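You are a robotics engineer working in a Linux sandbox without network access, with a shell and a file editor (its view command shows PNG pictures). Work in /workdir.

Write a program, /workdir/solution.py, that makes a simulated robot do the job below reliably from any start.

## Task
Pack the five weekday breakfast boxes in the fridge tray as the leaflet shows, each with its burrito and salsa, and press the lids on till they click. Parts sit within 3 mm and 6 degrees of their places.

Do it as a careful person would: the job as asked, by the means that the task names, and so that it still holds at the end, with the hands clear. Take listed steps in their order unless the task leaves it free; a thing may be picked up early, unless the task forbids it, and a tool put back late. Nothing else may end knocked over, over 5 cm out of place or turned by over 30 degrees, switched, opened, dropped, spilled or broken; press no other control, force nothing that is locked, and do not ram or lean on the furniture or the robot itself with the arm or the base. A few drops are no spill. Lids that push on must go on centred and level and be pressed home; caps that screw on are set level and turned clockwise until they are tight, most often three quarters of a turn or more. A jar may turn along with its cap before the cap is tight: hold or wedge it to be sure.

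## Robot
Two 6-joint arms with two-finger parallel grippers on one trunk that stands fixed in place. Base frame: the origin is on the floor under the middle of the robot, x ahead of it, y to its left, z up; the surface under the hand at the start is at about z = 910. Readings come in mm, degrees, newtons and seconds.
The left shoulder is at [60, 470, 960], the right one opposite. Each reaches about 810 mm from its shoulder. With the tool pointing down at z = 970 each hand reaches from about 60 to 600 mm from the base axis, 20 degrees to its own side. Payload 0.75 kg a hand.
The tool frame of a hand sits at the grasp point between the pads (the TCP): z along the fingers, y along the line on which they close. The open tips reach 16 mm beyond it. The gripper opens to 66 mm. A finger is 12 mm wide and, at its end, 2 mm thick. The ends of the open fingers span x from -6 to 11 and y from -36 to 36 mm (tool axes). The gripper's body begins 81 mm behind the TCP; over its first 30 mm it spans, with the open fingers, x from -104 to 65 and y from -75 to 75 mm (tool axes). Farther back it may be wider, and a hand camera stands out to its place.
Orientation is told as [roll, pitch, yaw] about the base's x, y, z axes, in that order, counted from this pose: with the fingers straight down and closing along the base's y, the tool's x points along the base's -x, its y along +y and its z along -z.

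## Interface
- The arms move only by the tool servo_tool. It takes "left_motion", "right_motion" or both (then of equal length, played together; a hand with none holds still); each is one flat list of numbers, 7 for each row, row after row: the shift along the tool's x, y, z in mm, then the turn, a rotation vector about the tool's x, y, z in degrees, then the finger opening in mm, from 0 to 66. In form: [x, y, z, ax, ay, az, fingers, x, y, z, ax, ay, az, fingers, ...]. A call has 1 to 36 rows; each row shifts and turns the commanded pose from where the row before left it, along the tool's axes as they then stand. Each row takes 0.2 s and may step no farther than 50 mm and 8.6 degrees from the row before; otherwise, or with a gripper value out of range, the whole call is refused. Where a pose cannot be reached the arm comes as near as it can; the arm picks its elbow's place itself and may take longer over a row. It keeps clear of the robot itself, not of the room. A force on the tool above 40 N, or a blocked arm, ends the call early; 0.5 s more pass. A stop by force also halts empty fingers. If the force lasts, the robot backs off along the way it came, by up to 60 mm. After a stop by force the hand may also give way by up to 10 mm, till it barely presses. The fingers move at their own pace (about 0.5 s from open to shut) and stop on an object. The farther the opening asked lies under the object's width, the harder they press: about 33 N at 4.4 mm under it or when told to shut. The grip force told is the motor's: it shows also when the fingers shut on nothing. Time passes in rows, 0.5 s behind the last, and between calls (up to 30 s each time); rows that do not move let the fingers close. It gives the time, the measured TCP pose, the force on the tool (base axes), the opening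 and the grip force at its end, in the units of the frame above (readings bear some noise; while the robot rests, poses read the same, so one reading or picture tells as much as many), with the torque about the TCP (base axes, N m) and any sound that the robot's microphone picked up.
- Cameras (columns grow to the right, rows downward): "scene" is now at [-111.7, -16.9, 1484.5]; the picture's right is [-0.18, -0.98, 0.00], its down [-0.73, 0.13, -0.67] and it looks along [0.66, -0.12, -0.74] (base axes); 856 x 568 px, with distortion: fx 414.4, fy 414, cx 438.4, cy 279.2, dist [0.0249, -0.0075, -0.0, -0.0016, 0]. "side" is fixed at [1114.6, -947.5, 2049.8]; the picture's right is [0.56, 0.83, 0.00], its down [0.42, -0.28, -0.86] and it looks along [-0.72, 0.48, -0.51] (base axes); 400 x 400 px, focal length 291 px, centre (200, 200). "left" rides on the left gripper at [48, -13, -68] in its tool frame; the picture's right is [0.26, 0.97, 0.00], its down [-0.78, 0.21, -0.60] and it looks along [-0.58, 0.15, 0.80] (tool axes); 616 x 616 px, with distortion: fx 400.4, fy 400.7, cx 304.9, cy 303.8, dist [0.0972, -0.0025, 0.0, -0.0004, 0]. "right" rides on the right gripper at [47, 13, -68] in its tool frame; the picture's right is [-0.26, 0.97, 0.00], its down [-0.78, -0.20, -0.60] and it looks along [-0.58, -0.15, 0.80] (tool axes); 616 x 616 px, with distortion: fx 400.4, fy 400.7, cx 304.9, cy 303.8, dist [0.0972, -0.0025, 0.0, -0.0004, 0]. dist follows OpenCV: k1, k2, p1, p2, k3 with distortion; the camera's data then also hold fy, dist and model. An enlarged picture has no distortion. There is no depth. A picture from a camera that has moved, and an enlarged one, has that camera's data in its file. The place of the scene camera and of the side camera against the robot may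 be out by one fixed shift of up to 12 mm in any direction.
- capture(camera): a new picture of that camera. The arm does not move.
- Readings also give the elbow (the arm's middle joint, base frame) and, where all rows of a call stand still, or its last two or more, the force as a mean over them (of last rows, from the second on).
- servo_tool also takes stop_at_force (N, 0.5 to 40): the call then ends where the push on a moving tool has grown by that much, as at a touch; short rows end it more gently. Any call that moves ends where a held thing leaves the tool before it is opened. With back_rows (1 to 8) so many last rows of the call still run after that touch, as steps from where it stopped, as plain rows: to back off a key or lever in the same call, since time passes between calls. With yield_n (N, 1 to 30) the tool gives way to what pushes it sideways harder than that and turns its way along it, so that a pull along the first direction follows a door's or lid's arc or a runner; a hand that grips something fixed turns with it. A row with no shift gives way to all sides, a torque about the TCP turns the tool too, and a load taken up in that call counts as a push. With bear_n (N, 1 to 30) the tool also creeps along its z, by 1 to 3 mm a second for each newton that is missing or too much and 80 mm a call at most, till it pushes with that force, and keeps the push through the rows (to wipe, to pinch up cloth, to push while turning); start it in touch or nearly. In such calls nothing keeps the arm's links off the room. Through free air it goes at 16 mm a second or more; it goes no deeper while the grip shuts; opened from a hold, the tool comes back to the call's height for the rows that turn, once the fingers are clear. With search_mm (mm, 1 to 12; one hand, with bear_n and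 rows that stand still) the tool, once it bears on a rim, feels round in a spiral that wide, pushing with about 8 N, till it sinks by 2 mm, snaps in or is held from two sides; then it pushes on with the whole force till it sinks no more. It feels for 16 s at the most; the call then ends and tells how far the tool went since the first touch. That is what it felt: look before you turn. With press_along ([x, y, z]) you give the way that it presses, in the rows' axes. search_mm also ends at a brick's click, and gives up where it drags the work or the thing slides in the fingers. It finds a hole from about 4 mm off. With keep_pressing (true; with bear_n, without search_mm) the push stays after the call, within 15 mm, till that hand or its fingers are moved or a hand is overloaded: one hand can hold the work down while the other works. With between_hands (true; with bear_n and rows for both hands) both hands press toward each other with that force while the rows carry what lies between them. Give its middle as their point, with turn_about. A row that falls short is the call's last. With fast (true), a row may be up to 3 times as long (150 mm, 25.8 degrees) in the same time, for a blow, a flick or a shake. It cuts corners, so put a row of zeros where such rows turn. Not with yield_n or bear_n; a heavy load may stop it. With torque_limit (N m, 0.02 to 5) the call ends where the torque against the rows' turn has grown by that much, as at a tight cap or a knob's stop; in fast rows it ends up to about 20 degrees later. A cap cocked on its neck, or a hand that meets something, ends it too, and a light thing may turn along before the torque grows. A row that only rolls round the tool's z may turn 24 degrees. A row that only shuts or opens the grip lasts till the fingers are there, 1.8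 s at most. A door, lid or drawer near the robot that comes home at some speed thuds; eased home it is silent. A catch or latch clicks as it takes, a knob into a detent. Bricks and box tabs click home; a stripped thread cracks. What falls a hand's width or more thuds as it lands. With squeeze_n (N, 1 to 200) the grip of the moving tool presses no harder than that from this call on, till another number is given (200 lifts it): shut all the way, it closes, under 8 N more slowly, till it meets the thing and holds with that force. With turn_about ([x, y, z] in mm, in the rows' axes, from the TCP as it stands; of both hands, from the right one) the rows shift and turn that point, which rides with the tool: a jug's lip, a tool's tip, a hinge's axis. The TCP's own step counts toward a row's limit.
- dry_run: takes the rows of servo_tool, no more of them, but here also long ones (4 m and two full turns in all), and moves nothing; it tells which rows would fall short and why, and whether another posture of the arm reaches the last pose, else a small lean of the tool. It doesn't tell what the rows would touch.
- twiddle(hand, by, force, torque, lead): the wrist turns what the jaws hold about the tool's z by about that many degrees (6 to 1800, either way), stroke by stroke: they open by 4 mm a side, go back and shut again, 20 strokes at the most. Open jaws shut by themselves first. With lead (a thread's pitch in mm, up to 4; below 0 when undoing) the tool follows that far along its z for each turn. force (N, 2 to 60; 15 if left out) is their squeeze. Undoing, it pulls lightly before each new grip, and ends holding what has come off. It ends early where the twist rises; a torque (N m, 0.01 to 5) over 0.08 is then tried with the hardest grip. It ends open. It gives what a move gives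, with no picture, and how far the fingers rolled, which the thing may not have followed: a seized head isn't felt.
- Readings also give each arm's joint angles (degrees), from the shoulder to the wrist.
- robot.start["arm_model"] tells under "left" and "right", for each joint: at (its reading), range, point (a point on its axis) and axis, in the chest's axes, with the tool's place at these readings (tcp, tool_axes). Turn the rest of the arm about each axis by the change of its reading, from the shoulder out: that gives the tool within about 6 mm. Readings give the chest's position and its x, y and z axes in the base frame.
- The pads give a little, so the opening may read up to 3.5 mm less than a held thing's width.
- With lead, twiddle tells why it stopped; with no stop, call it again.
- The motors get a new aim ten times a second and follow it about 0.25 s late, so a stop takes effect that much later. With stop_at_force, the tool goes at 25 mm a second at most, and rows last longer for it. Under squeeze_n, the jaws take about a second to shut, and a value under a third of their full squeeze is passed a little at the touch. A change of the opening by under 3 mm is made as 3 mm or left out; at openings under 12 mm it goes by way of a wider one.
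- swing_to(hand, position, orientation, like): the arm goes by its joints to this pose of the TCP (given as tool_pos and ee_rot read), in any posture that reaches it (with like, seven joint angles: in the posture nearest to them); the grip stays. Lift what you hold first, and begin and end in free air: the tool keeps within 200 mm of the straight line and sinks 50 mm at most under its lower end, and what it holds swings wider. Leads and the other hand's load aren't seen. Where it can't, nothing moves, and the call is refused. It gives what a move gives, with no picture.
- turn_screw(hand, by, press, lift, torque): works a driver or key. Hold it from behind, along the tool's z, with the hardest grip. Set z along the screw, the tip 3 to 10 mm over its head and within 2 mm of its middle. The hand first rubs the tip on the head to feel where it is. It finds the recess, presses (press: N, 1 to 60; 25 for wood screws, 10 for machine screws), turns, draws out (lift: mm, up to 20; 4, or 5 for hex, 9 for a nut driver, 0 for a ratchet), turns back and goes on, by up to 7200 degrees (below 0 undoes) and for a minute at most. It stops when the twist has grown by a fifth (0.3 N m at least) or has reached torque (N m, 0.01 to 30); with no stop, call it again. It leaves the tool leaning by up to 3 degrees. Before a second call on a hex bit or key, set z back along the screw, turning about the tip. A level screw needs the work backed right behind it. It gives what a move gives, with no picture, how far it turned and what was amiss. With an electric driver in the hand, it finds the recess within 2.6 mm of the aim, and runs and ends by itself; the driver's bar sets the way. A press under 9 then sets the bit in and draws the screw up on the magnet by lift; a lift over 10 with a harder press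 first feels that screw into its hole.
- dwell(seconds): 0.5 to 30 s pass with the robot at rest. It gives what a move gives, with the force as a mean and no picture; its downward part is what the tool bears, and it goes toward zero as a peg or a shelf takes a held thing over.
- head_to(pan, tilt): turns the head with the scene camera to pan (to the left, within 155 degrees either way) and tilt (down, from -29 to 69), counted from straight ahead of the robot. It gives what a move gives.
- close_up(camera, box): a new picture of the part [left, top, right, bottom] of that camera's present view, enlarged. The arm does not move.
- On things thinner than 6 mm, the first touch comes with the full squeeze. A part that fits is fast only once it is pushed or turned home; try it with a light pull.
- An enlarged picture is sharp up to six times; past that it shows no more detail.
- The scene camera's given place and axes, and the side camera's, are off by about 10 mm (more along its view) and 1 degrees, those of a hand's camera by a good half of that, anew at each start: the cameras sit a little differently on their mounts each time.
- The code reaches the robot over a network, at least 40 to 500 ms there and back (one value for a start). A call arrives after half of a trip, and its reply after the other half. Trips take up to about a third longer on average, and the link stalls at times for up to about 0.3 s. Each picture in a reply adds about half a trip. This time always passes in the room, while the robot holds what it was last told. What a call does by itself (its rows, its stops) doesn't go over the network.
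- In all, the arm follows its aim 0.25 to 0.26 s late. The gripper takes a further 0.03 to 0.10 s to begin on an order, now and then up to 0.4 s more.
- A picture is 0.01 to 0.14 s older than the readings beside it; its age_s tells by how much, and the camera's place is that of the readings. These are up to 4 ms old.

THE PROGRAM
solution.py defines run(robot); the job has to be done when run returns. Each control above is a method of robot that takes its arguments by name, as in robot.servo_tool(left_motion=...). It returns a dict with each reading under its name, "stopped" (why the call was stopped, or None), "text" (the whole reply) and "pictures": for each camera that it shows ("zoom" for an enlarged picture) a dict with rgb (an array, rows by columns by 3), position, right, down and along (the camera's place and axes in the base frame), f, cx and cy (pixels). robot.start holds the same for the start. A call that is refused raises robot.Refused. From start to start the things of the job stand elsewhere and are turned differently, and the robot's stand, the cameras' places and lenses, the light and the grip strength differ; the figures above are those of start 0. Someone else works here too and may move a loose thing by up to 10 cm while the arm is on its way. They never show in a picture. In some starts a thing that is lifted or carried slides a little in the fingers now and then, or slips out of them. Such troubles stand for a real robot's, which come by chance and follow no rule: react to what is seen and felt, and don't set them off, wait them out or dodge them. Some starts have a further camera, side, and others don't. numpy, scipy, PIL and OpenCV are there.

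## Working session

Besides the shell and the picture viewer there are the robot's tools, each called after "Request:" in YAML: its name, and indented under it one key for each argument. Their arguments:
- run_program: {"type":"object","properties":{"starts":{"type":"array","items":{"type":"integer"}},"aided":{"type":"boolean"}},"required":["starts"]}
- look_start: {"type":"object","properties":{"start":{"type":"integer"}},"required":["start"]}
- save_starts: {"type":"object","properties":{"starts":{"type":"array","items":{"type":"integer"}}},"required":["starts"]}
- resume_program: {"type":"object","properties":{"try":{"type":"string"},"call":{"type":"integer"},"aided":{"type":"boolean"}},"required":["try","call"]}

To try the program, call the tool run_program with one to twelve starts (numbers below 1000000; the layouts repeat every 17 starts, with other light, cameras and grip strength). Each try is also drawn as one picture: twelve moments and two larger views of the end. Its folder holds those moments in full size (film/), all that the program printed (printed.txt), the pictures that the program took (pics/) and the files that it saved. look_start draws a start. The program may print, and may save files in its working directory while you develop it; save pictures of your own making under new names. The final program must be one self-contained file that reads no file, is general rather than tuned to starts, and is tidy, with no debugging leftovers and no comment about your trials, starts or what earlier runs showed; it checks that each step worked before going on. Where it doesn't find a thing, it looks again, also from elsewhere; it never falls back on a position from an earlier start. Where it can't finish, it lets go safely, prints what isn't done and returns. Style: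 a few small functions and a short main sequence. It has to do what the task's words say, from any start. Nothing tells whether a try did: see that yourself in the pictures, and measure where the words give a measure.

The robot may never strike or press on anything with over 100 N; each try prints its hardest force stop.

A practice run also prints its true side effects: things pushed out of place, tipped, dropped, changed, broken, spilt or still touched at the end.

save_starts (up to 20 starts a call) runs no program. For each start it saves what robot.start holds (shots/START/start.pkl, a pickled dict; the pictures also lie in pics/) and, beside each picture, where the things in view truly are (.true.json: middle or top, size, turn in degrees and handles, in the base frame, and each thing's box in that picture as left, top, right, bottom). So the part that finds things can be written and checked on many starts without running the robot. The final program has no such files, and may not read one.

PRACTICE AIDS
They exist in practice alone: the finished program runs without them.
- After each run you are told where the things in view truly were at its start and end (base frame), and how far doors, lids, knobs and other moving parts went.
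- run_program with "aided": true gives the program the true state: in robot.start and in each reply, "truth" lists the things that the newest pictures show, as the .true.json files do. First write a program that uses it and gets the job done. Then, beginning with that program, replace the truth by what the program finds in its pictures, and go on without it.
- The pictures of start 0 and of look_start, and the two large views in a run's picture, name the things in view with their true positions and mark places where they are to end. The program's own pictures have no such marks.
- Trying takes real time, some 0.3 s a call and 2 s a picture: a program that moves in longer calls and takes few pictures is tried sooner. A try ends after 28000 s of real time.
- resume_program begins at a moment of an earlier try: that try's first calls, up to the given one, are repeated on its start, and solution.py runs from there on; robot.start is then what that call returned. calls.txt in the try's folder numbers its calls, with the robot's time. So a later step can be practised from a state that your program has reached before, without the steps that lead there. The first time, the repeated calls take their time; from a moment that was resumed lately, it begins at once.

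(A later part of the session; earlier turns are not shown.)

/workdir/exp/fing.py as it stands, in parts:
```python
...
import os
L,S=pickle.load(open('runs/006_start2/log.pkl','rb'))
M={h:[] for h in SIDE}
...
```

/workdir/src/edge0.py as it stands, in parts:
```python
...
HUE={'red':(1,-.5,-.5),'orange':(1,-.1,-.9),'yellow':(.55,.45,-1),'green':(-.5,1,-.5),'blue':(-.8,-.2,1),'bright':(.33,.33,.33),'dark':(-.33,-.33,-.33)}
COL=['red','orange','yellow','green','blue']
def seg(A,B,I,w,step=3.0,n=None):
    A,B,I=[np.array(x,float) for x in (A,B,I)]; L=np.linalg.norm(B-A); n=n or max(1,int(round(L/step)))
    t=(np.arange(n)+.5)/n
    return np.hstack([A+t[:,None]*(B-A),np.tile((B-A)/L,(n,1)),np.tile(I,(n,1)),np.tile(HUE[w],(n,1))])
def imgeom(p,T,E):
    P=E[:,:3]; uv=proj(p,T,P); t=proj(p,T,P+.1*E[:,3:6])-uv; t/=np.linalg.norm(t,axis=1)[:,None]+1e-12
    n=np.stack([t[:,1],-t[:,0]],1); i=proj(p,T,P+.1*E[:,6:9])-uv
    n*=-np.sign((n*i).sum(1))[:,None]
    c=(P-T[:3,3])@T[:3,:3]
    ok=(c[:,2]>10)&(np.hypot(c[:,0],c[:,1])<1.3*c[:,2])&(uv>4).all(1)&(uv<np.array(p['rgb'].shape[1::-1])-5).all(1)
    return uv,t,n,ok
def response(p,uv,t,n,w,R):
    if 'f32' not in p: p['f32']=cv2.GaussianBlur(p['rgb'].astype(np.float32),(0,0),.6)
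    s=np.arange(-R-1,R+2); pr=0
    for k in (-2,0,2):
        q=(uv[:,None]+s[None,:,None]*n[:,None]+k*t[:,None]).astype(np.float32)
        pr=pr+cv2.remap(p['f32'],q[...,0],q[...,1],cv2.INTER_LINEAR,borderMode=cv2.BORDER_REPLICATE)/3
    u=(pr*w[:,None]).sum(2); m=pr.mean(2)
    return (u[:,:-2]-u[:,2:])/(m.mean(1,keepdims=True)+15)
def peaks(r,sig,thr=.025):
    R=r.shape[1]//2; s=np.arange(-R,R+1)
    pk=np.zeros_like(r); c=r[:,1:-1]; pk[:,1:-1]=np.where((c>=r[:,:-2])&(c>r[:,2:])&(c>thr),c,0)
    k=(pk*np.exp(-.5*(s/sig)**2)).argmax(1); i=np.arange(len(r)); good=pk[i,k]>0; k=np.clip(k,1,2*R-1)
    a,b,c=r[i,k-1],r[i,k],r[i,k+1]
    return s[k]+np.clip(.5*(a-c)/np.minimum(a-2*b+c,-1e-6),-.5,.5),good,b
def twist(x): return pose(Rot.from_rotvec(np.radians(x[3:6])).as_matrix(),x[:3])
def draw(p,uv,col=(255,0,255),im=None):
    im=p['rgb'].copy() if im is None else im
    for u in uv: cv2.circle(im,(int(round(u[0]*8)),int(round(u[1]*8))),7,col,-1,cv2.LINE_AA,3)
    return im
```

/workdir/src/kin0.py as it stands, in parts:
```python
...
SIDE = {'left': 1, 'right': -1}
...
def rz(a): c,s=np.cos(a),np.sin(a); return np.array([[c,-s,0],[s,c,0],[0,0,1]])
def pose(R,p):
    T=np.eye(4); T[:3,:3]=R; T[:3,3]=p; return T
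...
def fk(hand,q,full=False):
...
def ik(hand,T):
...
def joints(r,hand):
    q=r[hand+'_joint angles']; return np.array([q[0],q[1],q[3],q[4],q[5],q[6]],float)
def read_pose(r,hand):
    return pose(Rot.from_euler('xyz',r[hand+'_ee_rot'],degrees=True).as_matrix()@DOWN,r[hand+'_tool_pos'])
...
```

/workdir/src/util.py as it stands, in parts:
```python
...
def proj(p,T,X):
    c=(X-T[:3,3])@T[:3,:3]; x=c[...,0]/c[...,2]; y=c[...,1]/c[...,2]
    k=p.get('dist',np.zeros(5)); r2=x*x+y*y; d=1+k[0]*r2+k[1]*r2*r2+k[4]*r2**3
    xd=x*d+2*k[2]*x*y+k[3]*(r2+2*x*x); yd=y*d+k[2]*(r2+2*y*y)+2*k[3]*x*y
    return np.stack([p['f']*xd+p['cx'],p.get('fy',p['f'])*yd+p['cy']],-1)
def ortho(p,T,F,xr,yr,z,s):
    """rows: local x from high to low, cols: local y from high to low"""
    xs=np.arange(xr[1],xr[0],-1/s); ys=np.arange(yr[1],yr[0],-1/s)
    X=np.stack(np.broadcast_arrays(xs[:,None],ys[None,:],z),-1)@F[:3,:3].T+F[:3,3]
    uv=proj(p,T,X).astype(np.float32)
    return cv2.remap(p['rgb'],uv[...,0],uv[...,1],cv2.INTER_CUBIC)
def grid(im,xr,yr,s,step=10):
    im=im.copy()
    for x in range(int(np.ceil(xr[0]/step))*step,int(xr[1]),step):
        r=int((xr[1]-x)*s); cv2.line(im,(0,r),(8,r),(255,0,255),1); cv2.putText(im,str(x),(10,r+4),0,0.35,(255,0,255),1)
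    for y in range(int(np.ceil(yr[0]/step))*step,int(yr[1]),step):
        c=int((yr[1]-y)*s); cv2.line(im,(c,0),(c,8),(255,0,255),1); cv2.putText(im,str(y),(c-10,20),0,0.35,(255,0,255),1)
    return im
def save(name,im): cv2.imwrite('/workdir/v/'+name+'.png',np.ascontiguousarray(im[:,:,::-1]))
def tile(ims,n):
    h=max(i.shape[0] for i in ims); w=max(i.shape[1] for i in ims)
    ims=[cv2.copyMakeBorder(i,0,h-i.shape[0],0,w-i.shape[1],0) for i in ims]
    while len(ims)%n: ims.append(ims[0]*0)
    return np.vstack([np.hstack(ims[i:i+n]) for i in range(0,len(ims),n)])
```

View /workdir/v/a.png

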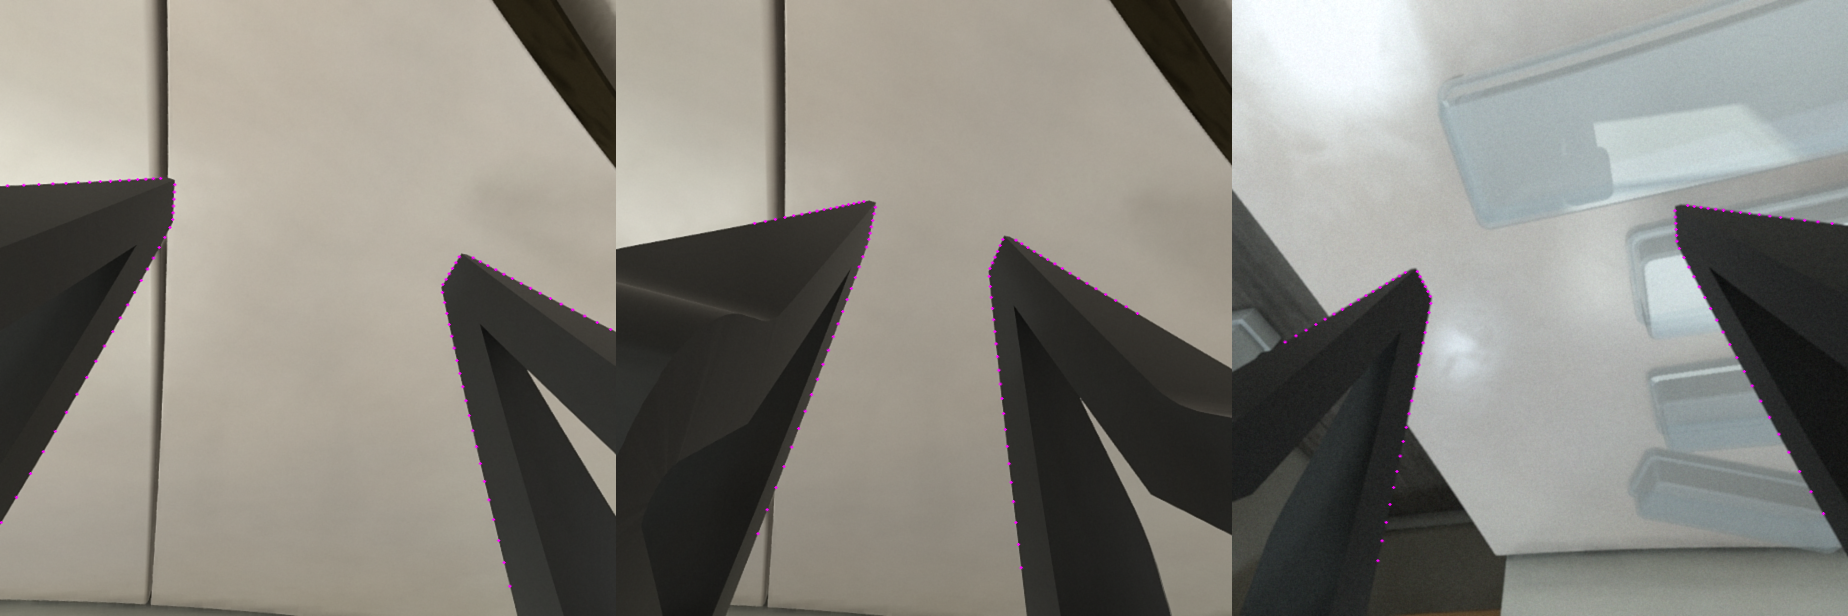

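```bash
cd /workdir
cat >> src/edge0.py <<'EOF'
MT={h:pose(Rot.from_matrix(np.array([[.2558*s,-.776,-.5766],[.9667,.2053*s,.1527*s],[0,-.5965,.8026]])).as_matrix(),[47.5,-12.6*s,-67.9]) for h,s in SIDE.items()}
def fedges(o):
    E=[]
    for s in (1,-1):
        f=lambda x,y,z:[x,s*(o/2+y),z]
        A,B,A2,C,D=f(7.4,-.17,16.2),f(-2.3,-.17,16.2),f(7.4,2.3,16.2),f(13.8,15.5,-15),f(-22.5,5.5,-40)
        E+=[seg(A,B,[0,s,0],'dark',n=6),seg(A2,C,[-1,0,0],'dark',n=16),seg(B,D,[0,s,0],'dark',n=20)]
    return np.vstack(E)
def fmount(h,p,o=66,x=None):
    E=fedges(o)
    if x is None:
        g=cv2.GaussianBlur(np.log(p['rgb'].astype(np.float32).mean(2)+10),(0,0),2.5)
        gx,gy=cv2.Sobel(g,-1,1,0)/8,cv2.Sobel(g,-1,0,1)/8; n=imgeom(p,MT[h],E)[2]
        G=np.stack(np.meshgrid(np.arange(-12,12.1,1),np.arange(-12,12.1,1),np.arange(-10,10.1,2)),-1).reshape(-1,3)
        uv=proj(p,MT[h],E[None,:,:3]-(G@MT[h][:3,:3].T)[:,None]); q=np.clip(np.round(uv).astype(int),0,615)
        sc=(np.clip(gx[q[...,1],q[...,0]]*n[:,0]+gy[q[...,1],q[...,0]]*n[:,1],0,.1)*(np.abs(uv-q).max(-1)<1)).sum(1)
        x=np.r_[G[sc.argmax()],0,0,0]
    for R in (10,5,3):
        uv,t,n,ok=imgeom(p,MT[h]@twist(x),E); s,g,b=peaks(response(p,uv,t,n,E[:,9:],R),R/1.5,.08); g&=ok; q=uv+s[:,None]*n
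        x=least_squares(lambda v:np.r_[((proj(p,MT[h]@twist(v),E[g,:3])-q[g])*n[g]).sum(1)/.5,v/[4,4,4,.35,.35,.35]],x,loss='cauchy',f_scale=R/2).x
    return x
def fmask(p,M,o,grow=4):
    m=np.zeros((616,616),np.uint8)
    for s in (1,-1):
        V=np.array([[x,s*(o/2+y),z] for x,y,z in [(7.4,-.2,16.2),(-2.3,-.2,16.2),(7.4,2.3,16.2),(18,24,-35),(-22.5,5.5,-40),(-36,7,-70),(28,5.5,-40),(-20,30,-60)]])
        cv2.fillConvexPoly(m,cv2.convexHull(np.round(proj({k:p[k] for k in('f','cx','cy')},M,V)).astype(np.int32)),1)
    return cv2.dilate(m,np.ones((2*grow+1,2*grow+1)))>0
def xf(T,E):
    E=E.copy(); R=T[:3,:3].T; E[:,:3]=E[:,:3]@R+T[:3,3]; E[:,3:6]=E[:,3:6]@R; E[:,6:9]=E[:,6:9]@R; return E
EOF
cat > exp/tray.py <<'EOF'
exec(open('/workdir/src/edge0.py').read())
def tedges(m):
    pitch,lw,l0,l1,pw,xf_,xi,xb,xo,yo,z=m; E=[]
    for k in range(5):
        y=(2-k)*pitch; c=COL[k]
        E+=[seg([l0,y-lw,15],[l0,y+lw,15],[1,0,0],c,n=14),seg([l1,y-lw,15],[l1,y+lw,15],[-1,0,0],c,n=14),seg([l0+1,y-lw,15],[l1-1,y-lw,15],[0,1,0],c,n=8),seg([l0+1,y+lw,15],[l1-1,y+lw,15],[0,-1,0],c,n=8)]
        for s in (1,-1): E.append(seg([xi+5,y+s*pw,z],[xb-5,y+s*pw,z],[0,s,0],'bright',n=20))
        E.append(seg([xb,y-pw+3,z],[xb,y+pw-3,z],[1,0,0],'bright',n=10))
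    E.append(seg([xo,-212,z],[xo,212,z],[-1,0,0],'dark',n=50))
    for s in (1,-1): E.append(seg([-100,s*yo,z],[100,s*yo,z],[0,-s,0],'dark',n=25))
    return np.vstack(E)
m=np.array([87,29,-102,-81.5,30.5,-103.5,-79,92,103,214.5,14.7])
D=[]
for st in (2,3,8):
    L=pickle.load(open(f'runs/005_start{st}/log.pkl','rb'))
    tr=[t for t in pickle.load(open(f'runs/005_start{st}/start.pkl','rb'))['truth'] if t['name']=='fridge tray'][0]
    F=pose(rz(np.radians(tr['yaw']+90)),[*tr['centre'][:2],910])
    X={h:np.median([fmount(h,l['pic']) for l in L if l['hand']==h][:9],0) for h in SIDE}; print(st,X)
    for l in L:
        h=l['hand']; p=l['pic']; M=MT[h]@twist(X[h]); T0=read_pose(l['r'],h)@M
        mask=fmask(p,M,66); E=xf(F,tedges(m))
        # coarse: image shift and roll
        im=cv2.GaussianBlur(p['rgb'].astype(np.float32),(0,0),2); im/=im.mean(2,keepdims=True)+15
        lab=[]
        for k in range(5):
            g=np.array([[x,(2-k)*87+y,15] for x in (-99,-92,-85) for y in np.linspace(-26,26,7)])@F[:3,:3].T+F[:3,3]
            r=np.array([[x,(2-k)*87+y,15] for x,y in [(-92,36),(-92,-36),(-98,40),(-98,-40),(-86,40),(-86,-40),(-74,0),(-74,15),(-74,-15),(-110,0),(-110,15),(-110,-15)]])@F[:3,:3].T+F[:3,3]
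            u=np.clip(im@np.array(HUE[COL[k]],np.float32),0,.6); u[mask]=0; lab.append((proj(p,T0,g),proj(p,T0,r),u))
        best=(-1e9,)
        S=np.stack(np.meshgrid(np.arange(-70,71,2.),np.arange(-70,71,2.)),-1).reshape(-1,1,2)
        for a in np.arange(-8,8.1,1):
            Rr=rz(np.radians(a))[:2,:2]; sc=0
            for g,r,u in lab:
                for pts,w in ((g,1),(r,-1)):
                    q=((pts-305)@Rr.T+305+S).astype(np.float32); sc=sc+w*cv2.remap(u,q[...,0],q[...,1],cv2.INTER_NEAREST).mean(1)
            if sc.max()>best[0]: best=(sc.max(),a,S[sc.argmax(),0])
        T=T0@twist([0,0,0,np.degrees(best[2][1]/430),-np.degrees(best[2][0]/430),-best[1]])
        D.append(dict(st=st,h=h,p=p,M=M,T0=T0,T=T,F=F,mask=mask,r=l['r'],cmd=l['cmd']))
def measure(d,R):
    E=xf(d['F'],tedges(m)); uv,t,n,ok=imgeom(d['p'],d['T'],E); q=np.clip(uv.astype(int),0,615); ok&=~d['mask'][q[:,1],q[:,0]]
    cam=(d['T'][:3,3]-d['F'][:3,3])@d['F'][:3,:3]
    if cam[1]>205: ok[-50:-25]=False
    if cam[1]<-205: ok[-25:]=False
    s,g,b=peaks(response(d['p'],uv,t,n,E[:,9:],R),R/1.5); g&=ok
    d['obs']=(g,(uv+s[:,None]*n)[g],n[g]); d['n']=ok.sum()
def res(d,x,E):
    g,q,n=d['obs']; return ((proj(d['p'],d['T']@twist(x),E[g])-q)*n).sum(1)
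for it,R in enumerate((10,6,4,3,3,3)):
    H=np.zeros((11,11)); b=np.zeros(11)
    E0=tedges(m)[:,:3]; dE=[tedges(m+.01*e)[:,:3] for e in np.eye(11)]
    for d in D:
        W=lambda E:E@d['F'][:3,:3].T+d['F'][:3,3]
        for rep in range(2 if it==0 else 1):
            measure(d,R); E=W(E0)
            r=least_squares(lambda x:np.r_[res(d,x,E),x/[10,10,10,3,3,3]],np.zeros(6),loss='cauchy',f_scale=R/4); d['T']=d['T']@twist(r.x)
        z=np.zeros(6); e=res(d,z,E); w=1/(1+(e/.7)**2); d['inl']=(np.abs(e)<1).sum()/d['n']
        J=np.array([(res(d,.01*v,E)-e)/.01 for v in np.eye(6)]).T; K=np.array([(res(d,z,W(v))-e)/.01 for v in dE]).T
        A=J.T@(J*w[:,None]); B=J.T@(K*w[:,None]); d['cov']=np.linalg.inv(A+1e-6*np.eye(6))
        if d['inl']>.5: H+=K.T@(K*w[:,None])-B.T@d['cov']@B; b+=K.T@(w*e)
    if it>0:
        pr=np.zeros(11)+1; pr[[0,2]]=1e7
        m=m-np.linalg.solve(H+np.diag(pr),b)
    print(R,m,np.percentile([d['inl'] for d in D],[5,20,50,80]))
save('a',tile([draw(D[i]['p'],proj(D[i]['p'],D[i]['T'],xf(D[i]['F'],tedges(m))[D[i]['obs'][0],:3])) for i in (3,17,88)],3))
for d in D: d['p']=None; d['mask']=None
pickle.dump(D,open('exp/cams.pkl','wb'))
for d in D[::6]:
    A=d['T']@np.linalg.inv(d['M']); B=d['T0']@np.linalg.inv(d['M'])
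    print(d['st'],d['h'],round(d['inl'],2),A[:3,3]-B[:3,3],Rot.from_matrix(A[:3,:3]@B[:3,:3].T).as_rotvec(degrees=True))
EOF
time python3 exp/tray.py
```

```text
2 {'left': array([-1.59,  0.98,  2.34, -0.81, -0.54, -0.57]), 'right': array([-0.87, -0.53, -7.25,  0.09, -0.67, -0.22])}
3 {'left': array([-4.01, -1.96, -6.27, -0.23,  0.17,  0.46]), 'right': array([ 5.8 , -2.39,  2.84, -0.49, -0.31, -0.52])}
8 {'left': array([-2.73,  1.06,  7.39, -0.07,  0.09, -0.39]), 'right': array([-2.94,  1.71,  1.01, -0.  ,  0.27,  0.4 ])}
10 [  87.    29.  -102.   -81.5   30.5 -103.5  -79.    92.   103.   214.5   14.7] [0.36 0.51 0.64 0.71]
6 [  87.     29.33 -102.    -80.63   31.05 -103.5   -78.61   93.87  103.53  215.66   14.7 ] [0.42 0.59 0.69 0.76]
4 [  87.     29.39 -102.    -80.6    31.16 -103.5   -78.52   93.71  102.97  216.02   14.29] [0.48 0.73 0.85 0.94]
3 [  87.     29.41 -102.    -80.57   31.2  -103.5   -78.57   93.65  102.45  216.18   14.2 ] [0.55 0.73 0.89 0.96]
3 [  87.     29.41 -102.    -80.57   31.21 -103.5   -78.5    93.53  102.22  216.3    14.14] [0.55 0.73 0.9  0.97]
3 [  87.     29.42 -102.    -80.56   31.22 -103.5   -78.52   93.49  102.15  216.39   14.12] [0.55 0.73 0.91 0.98]
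2 left 0.9 [-8.39 -2.45  0.82] [-0.24 -1.01 -1.65]
2 left 0.9 [-7.68 -3.05 -0.03] [-0.49 -1.13 -1.54]
2 left 0.6 [ 2.83 -2.25  6.78] [ 0.59  2.47 -2.16]
2 left 0.98 [-5.7  -3.21  3.73] [ 1.04 -1.58 -1.43]
2 right 0.86 [-4.17 -3.63  0.34] [-1.52 -1.88  0.98]
2 right 0.87 [-3.49 -1.3   3.31] [-1.03 -2.23  0.4 ]
2 right 0.46 [13.46  6.99 12.16] [-0.98  3.25  1.39]
2 right 0.98 [-3.91  1.78  6.15] [-1.55 -2.01  0.45]
3 left 0.82 [-3.46  7.04  4.77] [-3.87  5.16 -0.64]
3 left 0.82 [-4.59  7.79  7.94] [-3.05  5.22 -1.58]
3 left 0.96 [ 0.23 10.44  2.56] [-2.8   3.22  0.99]
3 left 1.0 [ 2.08 11.8   2.41] [-2.49  3.4   1.18]
3 right 0.85 [-7.37 -3.33  2.57] [ 0.96  0.9  -1.01]
3 right 0.63 [-3.99  1.64  6.61] [ 0.39  2.21 -1.51]
3 right 0.96 [-2.93 -2.8   2.33] [ 1.23  0.29 -0.93]
3 right 0.97 [-2.94 -3.78  4.22] [ 1.51  0.51 -0.79]
8 left 0.83 [-9.8  -3.01  7.11] [-4.53  0.21  0.57]
8 left 0.82 [-8.52 -1.77  8.89] [-4.92  1.96 -0.14]
8 left 0.96 [-6.46 -2.19  8.62] [-4.13 -0.84 -0.55]
8 left 0.49 [-0.71  2.24  3.27] [-5.99  1.26 -1.01]
8 right 0.95 [-8.63 -2.73  7.35] [ 3.65  1.58 -1.2 ]
8 right 0.68 [-5.58 -1.39 11.75] [ 3.84  4.16 -1.87]
8 right 0.96 [-4.78 -3.28  8.14] [ 3.51  2.04 -0.42]
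8 right 0.92 [-3.52 -6.9   6.17] [ 3.88  1.72 -1.4 ]
real	2m5.227s
user	1m39.439s
sys	0m6.605s
```

View /workdir/v/a.png

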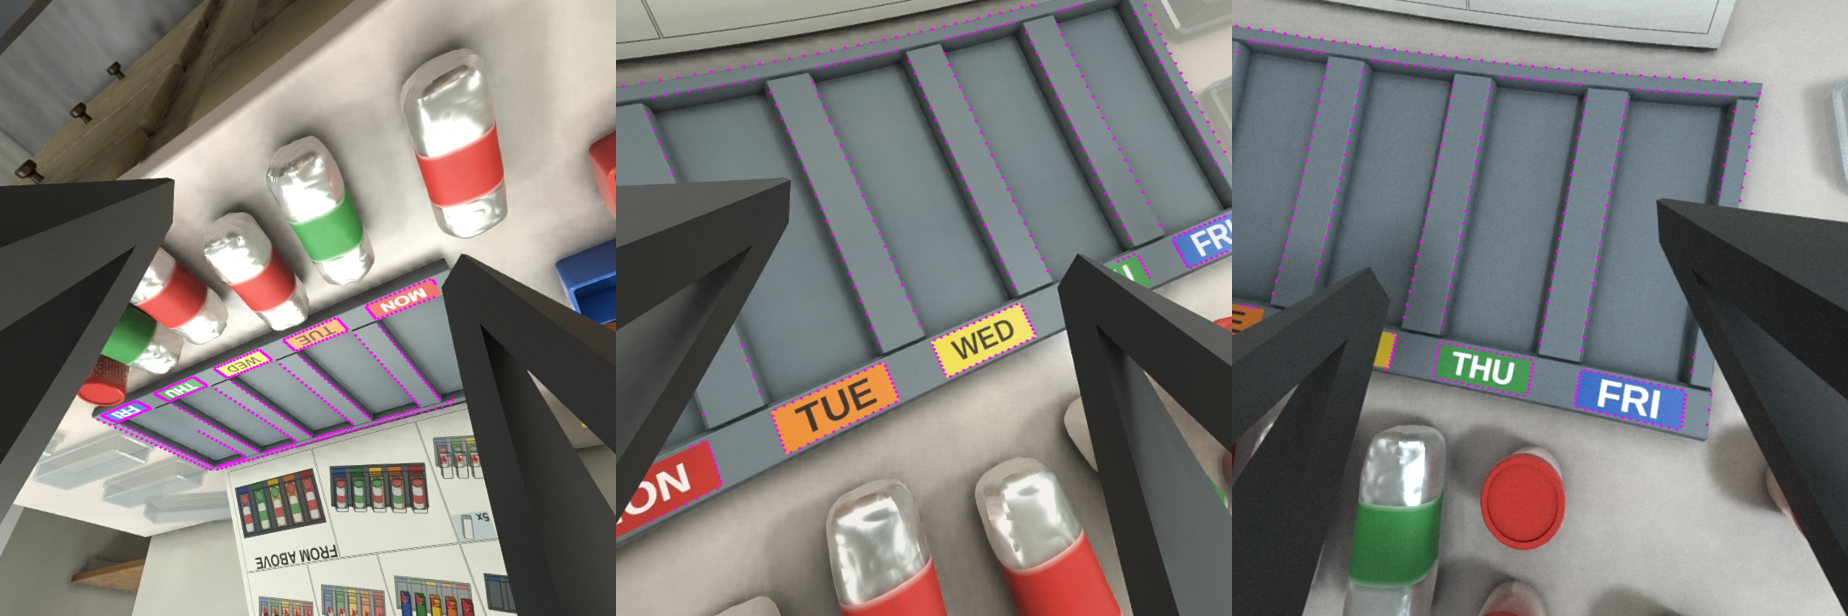

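```bash
cd /workdir; sed -i 's/^m=np.array(\[87.*/m=np.array([86,29.1,-101.5,-80.3,30.8,-103.5,-78.5,91.7,100.5,213.9,14.2])/; s/(2-k)\*87/(2-k)*86/g; s/^for d in D\[::6\]:/for d in []:/' exp/tray.py; python3 exp/tray.py | tail -1
cat > exp/arm.py <<'EOF'
exec(open('/workdir/src/edge0.py').read())
D=[d for d in pickle.load(open('exp/cams.pkl','rb')) if d['inl']>.75]
def grav(h,q):
    T,ax,pts=fk(h,q,True); W=pts[3]; E=pts[2]; S=pts[1]
    masses=[(.8,(S+E)/2+.2*(E-S),1),(.32,E+.45*(W-E),2),(.41,E+.8*(W-E),3),(.12,W+.05*1000*T[:3,2],4),(.85,W+115*T[:3,2]-12*T[:3,0],5)]
    tau=np.zeros(6)
    for m,c,last in masses:
        for j in range(last+1): tau[j]+=ax[j]@np.cross((c-pts[j])/1000,[0,0,-9.81*m])
    return tau
def diff(A,B): return np.r_[(np.linalg.inv(B)@A)[:3,3],Rot.from_matrix(B[:3,:3].T@A[:3,:3]).as_rotvec(degrees=True)]
for d in D:
    h=d['h']; d['q']=(joints(d['r'],h)+ik(h,read_pose(d['r'],h)))/2; d['g']=grav(h,d['q']); d['e']=d['q']-ik(h,d['cmd'])
    d['W']=np.linalg.inv(np.linalg.cholesky(d['cov']*2+np.diag([.3,.3,.3,.06,.06,.06])**2))
if __name__=='__main__':
  for st in (2,3,8):
    for h in SIDE:
        S=[d for d in D if d['st']==st and d['h']==h]
        for use in ([0],[0,1],[0,1,2]):
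            def res(v,raw=False):
                out=[]
                for d in S:
                    q=d['q']+v[:6]+(1 in use)*v[6:12]*d['g']+(2 in use)*v[12:18]*np.tanh(d['g']/.02)
                    T=pose(rz(np.radians(v[26])),[0,0,0])@pose(np.eye(3),[v[24]-548,v[25],0])
                    T=pose(np.eye(3),[548,0,0])@T@fk(h,q)@d['M']@twist(v[18:24])
                    e=diff(T,d['T']); out.append(e if raw else d['W']@e)
                return np.array(out) if raw else np.r_[np.concatenate(out),v[:6]/5,v[6:12]/1,v[12:18]/1,v[18:24]/[.7,.7,.7,.35,.35,.35],v[24:27]/.4]
            r=least_squares(res,np.zeros(27),loss='soft_l1',f_scale=2); v=r.x
            print(st,h,len(S),use,round(r.cost),'res',res(v,True).std(0),'off',v[:6],'comp',v[6:12],'bl',v[12:18],'mnt',v[18:24] if len(use)==3 else '')
EOF
python3 exp/arm.py
```

```text
3 [  86.     29.08 -101.5   -80.31   30.87 -103.5   -78.65   91.65  100.2   214.15   14.17] [0.67 0.8  0.93 0.99]
2 left 24 [0] 120 res [1.05 1.24 0.72 0.24 0.21 0.08] off [ 0.33 -0.    0.39 -0.41 -1.36 -2.18] comp [-0.  0. -0.  0.  0. -0.] bl [ 0. -0.  0. -0. -0. -0.] mnt 
2 left 24 [0, 1] 118 res [1.06 1.25 0.73 0.24 0.21 0.08] off [ 0.35 -0.14  0.75 -0.38 -1.39 -2.17] comp [ 0.    0.01 -0.06 -0.09  0.07 -0.07] bl [ 0.  0. -0.  0. -0.  0.] mnt 
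2 left 24 [0, 1, 2] 118 res [1.06 1.25 0.73 0.24 0.21 0.08] off [ 0.35 -0.13  0.72 -0.38 -1.34 -2.18] comp [ 0.    0.01 -0.06 -0.08  0.07  0.02] bl [ 0.   -0.01  0.03 -0.01 -0.05 -0.01] mnt [ 0.52 -0.26 -0.53  0.17  0.06 -0.08]
2 right 22 [0] 81 res [1.49 1.68 0.52 0.29 0.22 0.1 ] off [ 1.32 -0.2   0.13 -2.64 -0.65  0.67] comp [ 0. -0. -0. -0. -0. -0.] bl [ 0. -0.  0. -0.  0.  0.] mnt 
2 right 22 [0, 1] 72 res [1.41 1.68 0.58 0.28 0.21 0.09] off [ 1.37 -0.67  0.61 -2.69 -0.72  0.81] comp [-0.    0.04 -0.06  0.06  0.22  0.54] bl [-0.  0. -0. -0. -0.  0.] mnt 
2 right 22 [0, 1, 2] 68 res [1.46 1.69 0.59 0.28 0.2  0.08] off [ 1.37 -0.68  0.65 -2.66 -0.16  0.8 ] comp [-0.    0.04 -0.07  0.31  0.32  0.02] bl [ 0.   -0.03  0.03 -0.08 -0.61  0.07] mnt [ 0.03 -0.37  0.27  0.16  0.12  0.08]
3 left 22 [0] 216 res [3.23 1.9  1.28 0.29 0.58 0.14] off [-1.6  -0.53  0.22  4.95  0.23 -0.61] comp [-0.  0.  0.  0.  0. -0.] bl [-0.  0.  0.  0. -0. -0.] mnt 
3 left 22 [0, 1] 211 res [3.29 1.85 1.24 0.29 0.58 0.13] off [-1.61 -0.36  0.56  5.03  0.25 -0.62] comp [-0.   -0.01 -0.09 -0.36 -0.11  0.26] bl [ 0.  0. -0. -0.  0. -0.] mnt 
3 left 22 [0, 1, 2] 210 res [3.29 1.85 1.23 0.29 0.58 0.13] off [-1.61 -0.35  0.6   5.01  0.24 -0.61] comp [ 0.   -0.01 -0.1  -0.41 -0.12 -0.02] bl [ 0.   -0.01  0.02  0.05  0.01  0.05] mnt [-0.2   0.39 -0.78  0.07 -0.29 -0.14]
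3 right 21 [0] 137 res [1.82 1.38 0.52 0.24 0.32 0.14] off [-0.03 -0.41  0.33  0.8  -0.01  1.26] comp [ 0.  0.  0. -0. -0. -0.] bl [-0.  0.  0.  0.  0. -0.] mnt 
3 right 21 [0, 1] 123 res [1.91 1.35 0.5  0.24 0.31 0.13] off [ 0.   -0.61  0.93  0.81 -0.1   1.4 ] comp [-0.    0.02 -0.1  -0.45  0.07 -0.15] bl [ 0. -0.  0.  0. -0.  0.] mnt 
3 right 21 [0, 1, 2] 118 res [1.92 1.34 0.51 0.23 0.3  0.12] off [ 0.01 -0.57  0.85  0.83 -1.16  1.41] comp [ 0.    0.02 -0.1  -0.29 -0.06 -0.01] bl [-0.   -0.02  0.03 -0.07  1.14 -0.03] mnt [ 0.25 -0.02 -0.16  0.19  0.1   0.02]
8 left 19 [0] 266 res [2.69 3.25 1.37 0.56 0.39 0.15] off [-0.53 -0.12 -0.08  2.74 -3.15  0.54] comp [ 0.  0. -0.  0.  0.  0.] bl [ 0.  0. -0. -0. -0.  0.] mnt 
8 left 19 [0, 1] 236 res [3.   2.55 1.67 0.47 0.44 0.18] off [-0.14 -2.19  1.54  2.48 -3.16  0.93] comp [-0.    0.12 -0.04  1.08 -0.15  0.09] bl [-0.  0. -0. -0. -0. -0.] mnt 
8 left 19 [0, 1, 2] 234 res [3.   2.49 1.74 0.46 0.44 0.18] off [-0.15 -2.24  1.61  2.43 -3.05  0.87] comp [-0.    0.13 -0.05  0.97 -0.09 -0.  ] bl [-0.   -0.09  0.06  0.1  -0.12  0.03] mnt [-0.96  0.91 -1.31  0.48 -0.31 -0.03]
8 right 16 [0] 141 res [2.23 2.22 0.81 0.36 0.37 0.11] off [-0.99 -0.57  0.41  3.67 -1.06  1.46] comp [ 0. -0. -0. -0.  0. -0.] bl [ 0. -0. -0. -0. -0.  0.] mnt 
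8 right 16 [0, 1] 127 res [2.18 2.27 0.91 0.35 0.36 0.12] off [-0.86 -1.71  1.04  3.5  -1.19  1.6 ] comp [0.   0.06 0.   0.78 0.49 0.15] bl [-0.  0.  0. -0.  0.  0.] mnt 
8 right 16 [0, 1, 2] 127 res [2.19 2.27 0.91 0.35 0.36 0.12] off [-0.86 -1.66  1.    3.49 -1.14  1.61] comp [0.   0.07 0.   0.76 0.49 0.01] bl [ 0.   -0.07  0.04  0.01 -0.05  0.02] mnt [ 0.85 -0.56 -0.02  0.33  0.41  0.08]
```

```bash
cd /workdir; cat > exp/arm2.py <<'EOF'
__name__='x'
exec(open('/workdir/exp/arm.py').read())
for st,h in ((3,'left'),(8,'left')):
        S=[d for d in D if d['st']==st and d['h']==h]
        for d in S:
            A=d['T']@np.linalg.inv(d['M']); B=fk(h,d['q']); qa=ik(h,A)
            print(d['q'].round(0),'dp',(A[:3,3]-B[:3,3]).round(1),'dr',Rot.from_matrix(A[:3,:3]@B[:3,:3].T).as_rotvec(degrees=True).round(1),'dq',(qa-d['q']).round(1),'sd',np.sqrt(np.diag(d['cov']))[[0,3]].round(2))
        print()
EOF
python3 exp/arm2.py
```

```text
[58.  6. 81. -4. 85. 17.] dp [0.2 4.7 2. ] dr [-4.   5.2 -0.7] dq [-3.8 -1.   1.   7.2 -0.4 -4.2] sd [0.67 0.07]
[ 68.  31.  54. -13.  82.  52.] dp [-4.9  4.5 -0.2] dr [-2.   4.3  0.1] dq [-1.5 -1.7  2.3  5.  -0.9 -0.7] sd [0.43 0.08]
[64.  4. 83. -6. 78. 16.] dp [-1.2  6.9  0.2] dr [-2.9  5.1 -0.6] dq [-3.4 -1.4  1.5  6.9 -0.4 -3.7] sd [0.94 0.07]
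[ 65.  35.  31. -10. 114.  31.] dp [-6.6  4.   0.3] dr [-2.1  4.  -1.3] dq [-1.3 -3.   4.8  5.  -2.  -0.4] sd [0.51 0.06]
[61.  1. 80. -5. 90. 16.] dp [-3.   5.6  1.7] dr [-3.   5.2 -0.9] dq [-3.4 -1.2  1.   6.5  0.1 -3.4] sd [0.85 0.08]
[ 61.  34.  37.  -0. 105.  26.] dp [-6.1  3.5  2.8] dr [-2.6  3.8 -1. ] dq [-1.5 -2.5  3.9  5.  -1.7 -1. ] sd [0.46 0.05]
[ 55.  21.  53.   4. 101.   6.] dp [-7.   3.6  3.4] dr [-3.1  3.7 -0.8] dq [-1.7 -1.9  2.7  5.1 -0.9 -1.3] sd [0.54 0.05]
[ 53.  25.  51.   1. 102.  18.] dp [-6.7  2.6  3.8] dr [-3.2  3.7 -0.3] dq [-1.6 -1.8  2.3  5.1 -0.7 -0.8] sd [0.41 0.07]
[57. -3. 94. -8. 72.  9.] dp [-1.3  5.6 -0.9] dr [-3.4  4.9 -0.3] dq [-3.8 -1.   1.   7.2 -0.4 -4.4] sd [0.77 0.07]
[54. 29. 56.  4. 82. 20.] dp [0.1 6.1 4.4] dr [-4.2  5.1 -0.8] dq [-3.1 -1.3  1.9  7.4 -0.3 -3.4] sd [0.43 0.07]
[  49.   23.   67.  -18.   50. -148.] dp [ 0.2  8.9 -0. ] dr [-2.8  3.3  1. ] dq [-1.8 -1.2  1.3  5.  -0.1 -1.1] sd [0.18 0.07]
[  65.   19.   72.  -50.   65. -116.] dp [-0.9 10.5 -7.9] dr [-1.3  4.2  1.4] dq [-1.4 -1.1  1.1  4.6  0.3 -0.6] sd [0.31 0.06]
[  38.   20.   62.   -3.   65. -157.] dp [-2.4  4.6  3. ] dr [-3.6  2.9  0. ] dq [-2.  -0.9  0.8  5.4  0.3 -1.5] sd [0.28 0.09]
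[  51.   20.   64.  -19.   58. -139.] dp [-0.7  8.  -0.5] dr [-2.5  3.3  0.5] dq [-1.8 -1.3  1.3  4.8 -0.2 -1. ] sd [0.23 0.07]
[  63.   24.   56.  -46.   73. -119.] dp [-0.7  8.9 -7.7] dr [-1.5  4.   0.5] dq [-1.5 -1.4  1.6  4.5  0.  -0.4] sd [0.4 0.1]
[  55.   38.   40.  -19.   66. -141.] dp [-1.   6.5 -0.6] dr [-2.5  3.7 -0.1] dq [-1.7 -1.8  2.6  5.1 -0.8 -0.8] sd [0.27 0.09]
[  54.   27.   65.  -23.   42. -147.] dp [ 2.2 10.7 -0. ] dr [-2.5  3.4  1.2] dq [-1.7 -1.4  1.7  4.9 -0.4 -0.9] sd [0.18 0.06]
[  52.   27.   56.  -28.   63. -132.] dp [-1.   8.1 -2.8] dr [-2.5  3.7  0.6] dq [-1.7 -1.2  1.3  4.9 -0.  -0.8] sd [0.23 0.11]
[  51.   15.   77.  -28.   51. -144.] dp [-1.6  8.5 -3.3] dr [-2.5  3.5  1.1] dq [-1.7 -1.1  1.2  4.9 -0.1 -1. ] sd [0.29 0.09]
[  59.   22.   65.  -39.   59. -117.] dp [-0.3  9.4 -5.3] dr [-2.   3.9  1. ] dq [-1.6 -1.2  1.3  4.6  0.1 -0.6] sd [0.23 0.08]
[  47.    1.   95.  -17.   35. -147.] dp [-0.2  9.2 -0. ] dr [-2.9  3.2  1.5] dq [-1.9 -1.1  0.9  5.5  0.1 -1.5] sd [0.21 0.05]
[  50.    0.   88.  -34.   51. -130.] dp [-2.   8.7 -2.9] dr [-2.4  3.4  1. ] dq [-1.8 -1.1  0.5  5.   0.5 -1.3] sd [0.37 0.08]

[ 47. -10. 100.  -2.  82.   5.] dp [-3.5 -4.   5.2] dr [-4.9  0.8  0.2] dq [-1.6 -1.8  1.2  4.2 -2.3 -1.3] sd [0.64 0.07]
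[ 62.   8.  87. -12.  70.  49.] dp [-11.   -6.2   4.4] dr [-4.6  1.1  0.4] dq [ 0.4 -2.1  2.3  2.7 -3.5  1.3] sd [0.39 0.07]
[ 53. -15. 103.  -2.  76.   5.] dp [-8.6 -6.6  5.3] dr [-4.6  0.3  0.6] dq [ 0.3 -2.1  1.6  2.6 -3.   1.2] sd [0.71 0.06]
[ 52.  11.  62.  -3. 107.  25.] dp [-1.3 -0.9  6.7] dr [-5.1  1.8 -0.5] dq [-2.1 -1.8  1.2  4.9 -2.2 -1. ] sd [0.62 0.1 ]
[ 70.   8.  76. -12.  93.  67.] dp [-8.5 -8.4 11.1] dr [-4.3  3.4  0.3] dq [-0.7 -0.6 -1.7  4.7 -0.6  0.3] sd [0.81 0.08]
[58.  8. 74. -9. 97. 27.] dp [-5.6 -2.8  6.1] dr [-5.   1.9 -0.2] dq [-1.3 -2.2  1.4  4.4 -2.5 -0.4] sd [0.56 0.08]
[ 71.  19.  67. -20.  89.  62.] dp [-12.3  -6.8   7.3] dr [-4.2  3.  -0.3] dq [-0.  -1.6  0.4  4.2 -1.7  0.6] sd [0.59 0.07]
[ 50. -17.  99.  -3.  89.   5.] dp [-7.9 -6.3  4.3] dr [-4.4  0.   0.4] dq [ 0.1 -2.1  1.4  2.7 -2.6  1. ] sd [0.77 0.06]
[  42.   11.   71.  -22.   67. -139.] dp [-6.3 -3.8  5.4] dr [-4.2 -0.7 -0.5] dq [-0.2 -2.5  3.   2.2 -3.7  1.1] sd [0.3  0.12]
[  47.    3.   90.  -23.   46. -154.] dp [-8.3 -3.3  8.8] dr [-4.5 -0.2 -0.2] dq [ 0.2 -2.2  2.1  1.7 -3.2  1.6] sd [0.24 0.06]
[  38.    6.   90.  -10.   40. -161.] dp [-5.5 -0.7  9.9] dr [-4.2 -1.2  0.5] dq [-0.2 -2.4  2.7  1.8 -3.8  1.1] sd [0.18 0.08]
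[  40.    2.   87.  -12.   49. -150.] dp [-6.  -1.4  9.1] dr [-4.3 -1.   0.2] dq [-0.2 -2.4  2.5  1.9 -3.6  1.1] sd [0.26 0.08]
[  55.    3.   86.  -45.   62. -118.] dp [-9.8 -4.4  1.5] dr [-4.   0.6 -1.4] dq [ 0.3 -2.2  2.2  2.1 -2.9  1.5] sd [0.31 0.08]
[  42.   22.   62.  -14.   65. -141.] dp [-5.5 -2.6  6.8] dr [-4.2 -0.9  0.1] dq [-0.2 -2.8  4.   1.9 -4.5  1.3] sd [0.3 0.1]
[  47.   17.   76.  -15.   50. -146.] dp [-6.5 -3.2  8.9] dr [-4.5 -0.2  0.3] dq [-0.  -2.3  2.7  2.1 -3.7  1.3] sd [0.34 0.1 ]
[  44.   10.   90.  -15.   31. -157.] dp [-6.4 -1.  10.1] dr [-4.5 -0.4  0.5] dq [ 0.  -2.1  2.5  1.3 -3.7  2. ] sd [0.2  0.06]
[  44.   22.   49.  -18.   80. -151.] dp [-5.9 -3.8  5.9] dr [-4.1 -0.8 -0.7] dq [-0.1 -3.2  4.6  2.2 -4.7  1.3] sd [0.28 0.11]
[  29.   24.   60.   -1.   83. -153.] dp [-1.7 -2.6  5. ] dr [-4.1 -1.9  0.7] dq [-0.6 -2.9  4.3  2.6 -4.9  0.3] sd [0.59 0.18]
[  42.    9.   83.  -24.   51. -137.] dp [-7.  -3.4  7. ] dr [-4.3 -0.6 -0.3] dq [-0.1 -2.3  2.6  1.9 -3.5  1.3] sd [0.24 0.1 ]
```

```bash
cd /workdir; sed -e "s/if d\['inl'\]>.75\]/if d['inl']>.8 and abs(d['r'][d['h']+'_joint angles'][6])>100]/" -e 's/for use in (\[0\],\[0,1\],\[0,1,2\])/for use in ([0],[0,1])/' exp/arm.py > exp/arm3.py; python3 exp/arm3.py | cut -c1-190
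cat > exp/t2.py <<'EOF'
exec(open('/workdir/src/edge0.py').read())
src=open('exp/tray.py').read(); exec(src[src.index('def tedges'):src.index('m=np.array')])
m=np.array([86,29.08,-101.5,-80.31,30.87,-103.5,-78.65,91.65,100.2,214.15,14.17])
L,S=pickle.load(open('runs/006_start2/log.pkl','rb'))
D=[d for d in pickle.load(open('exp/cams.pkl','rb')) if d['st']==2 and d['h']=='right']; M=D[0]['M']; F=D[0]['F']
off=np.array([1.32,-0.2,0.13,-2.64,-0.65,0.67]); ims=[]
for i,xr,yr in ((37,(-112,-60),(-190,-100)),(39,(65,115),(-190,-100))):
    p=L[i]['pic']; T=fk('right',joints(L[i]['r'],'right')+off)@M; mask=fmask(p,M,66); E=xf(F,tedges(m)); T0=T
    for R in (14,8,4,3):
        uv,t,n,ok=imgeom(p,T,E); q=np.clip(uv.astype(int),0,615); ok&=~mask[q[:,1],q[:,0]]
        s,g,b=peaks(response(p,uv,t,n,E[:,9:],R),R/1.5); g&=ok; q=uv+s[:,None]*n
        r=least_squares(lambda x:np.r_[((proj(p,T@twist(x),E[g,:3])-q[g])*n[g]).sum(1),x/[2,2,2,.5,.5,.5]],np.zeros(6),loss='cauchy',f_scale=R/4); T=T@twist(r.x)
    print(np.linalg.inv(T0)@T[:,3],(T[:3,3]-F[:3,3])@F[:3,:3])
    ims.append(grid(ortho(L[i+1]['pic'],T,F,xr,yr,15,10),xr,yr,10,5))
im=tile(ims,2); save('a',np.clip(im*1.6,0,255).astype(np.uint8))
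EOF
python3 exp/t2.py
```

```text
2 left 12 [0] 35 res [0.56 0.3  0.49 0.05 0.06 0.07] off [ 0.52 -0.07  0.49 -0.36 -1.09 -1.95] comp [-0.  0.  0.  0.  0. -0.] bl [ 0. -0.  0. -0. -0. -0.] mnt 
2 left 12 [0, 1] 29 res [0.54 0.39 0.41 0.05 0.07 0.07] off [ 0.57 -0.54  1.3  -0.5  -1.02 -1.92] comp [-0.    0.03 -0.11  0.34  0.02 -0.28] bl [-0.  0. -0. -0. -0.  0.] mnt 
2 right 10 [0] 26 res [0.41 0.43 0.39 0.09 0.07 0.1 ] off [ 1.34 -0.34  0.25 -2.7  -0.53  0.79] comp [ 0. -0.  0.  0. -0.  0.] bl [-0.  0.  0. -0. -0. -0.] mnt 
2 right 10 [0, 1] 24 res [0.4  0.41 0.34 0.09 0.07 0.11] off [ 1.38 -0.61  0.71 -2.74 -0.62  0.88] comp [-0.    0.02 -0.07 -0.05  0.14  0.56] bl [ 0. -0.  0. -0.  0. -0.] mnt 
3 left 12 [0] 42 res [0.44 0.59 0.6  0.1  0.09 0.05] off [-1.66 -0.6   0.33  4.99  0.59 -0.77] comp [-0.  0. -0. -0. -0. -0.] bl [-0.  0. -0. -0.  0. -0.] mnt 
3 left 12 [0, 1] 39 res [0.42 0.53 0.55 0.08 0.09 0.05] off [-1.65 -0.55  1.75  4.89  0.65 -0.68] comp [-0.   -0.   -0.3   0.   -0.07 -0.16] bl [-0. -0. -0. -0. -0.  0.] mnt 
3 right 12 [0] 67 res [0.45 0.52 0.56 0.17 0.15 0.12] off [-0.1  -0.42  0.29  0.77  0.08  1.17] comp [ 0. -0.  0.  0. -0.  0.] bl [-0.  0. -0.  0. -0.  0.] mnt 
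3 right 12 [0, 1] 50 res [0.47 0.44 0.44 0.12 0.12 0.12] off [-0.09 -0.83  0.85  0.92 -0.26  1.33] comp [ 0.    0.04 -0.09 -0.79 -0.02  0.07] bl [-0.  0.  0. -0. -0.  0.] mnt 
8 left 11 [0] 94 res [0.74 0.39 0.54 0.09 0.1  0.1 ] off [-0.37 -0.63  0.53  2.35 -3.48  0.93] comp [ 0.  0. -0. -0.  0.  0.] bl [ 0.  0. -0. -0.  0.  0.] mnt 
8 left 11 [0, 1] 63 res [1.28 0.65 0.4  0.09 0.2  0.12] off [-0.05 -2.39  4.28  2.04 -3.25  0.99] comp [ 0.    0.09 -0.52  1.42  0.52  0.14] bl [ 0.  0.  0. -0.  0. -0.] mnt 
8 right 11 [0] 56 res [0.83 0.44 0.4  0.16 0.07 0.08] off [-1.07 -0.72  0.49  3.51 -0.93  1.33] comp [-0. -0. -0. -0.  0. -0.] bl [-0.  0.  0. -0.  0. -0.] mnt 
8 right 11 [0, 1] 41 res [0.83 0.47 0.37 0.1  0.1  0.08] off [-0.99 -1.59  1.26  3.27 -0.8   1.34] comp [ 0.    0.05 -0.06  1.24  0.44 -0.05] bl [ 0. -0. -0. -0.  0.  0.] mnt 
[-0.38  1.57  0.54  1.  ] [ -72.19 -144.39  167.62]
[1.39 0.13 1.13 1.  ] [  42.13 -147.17  168.58]
```

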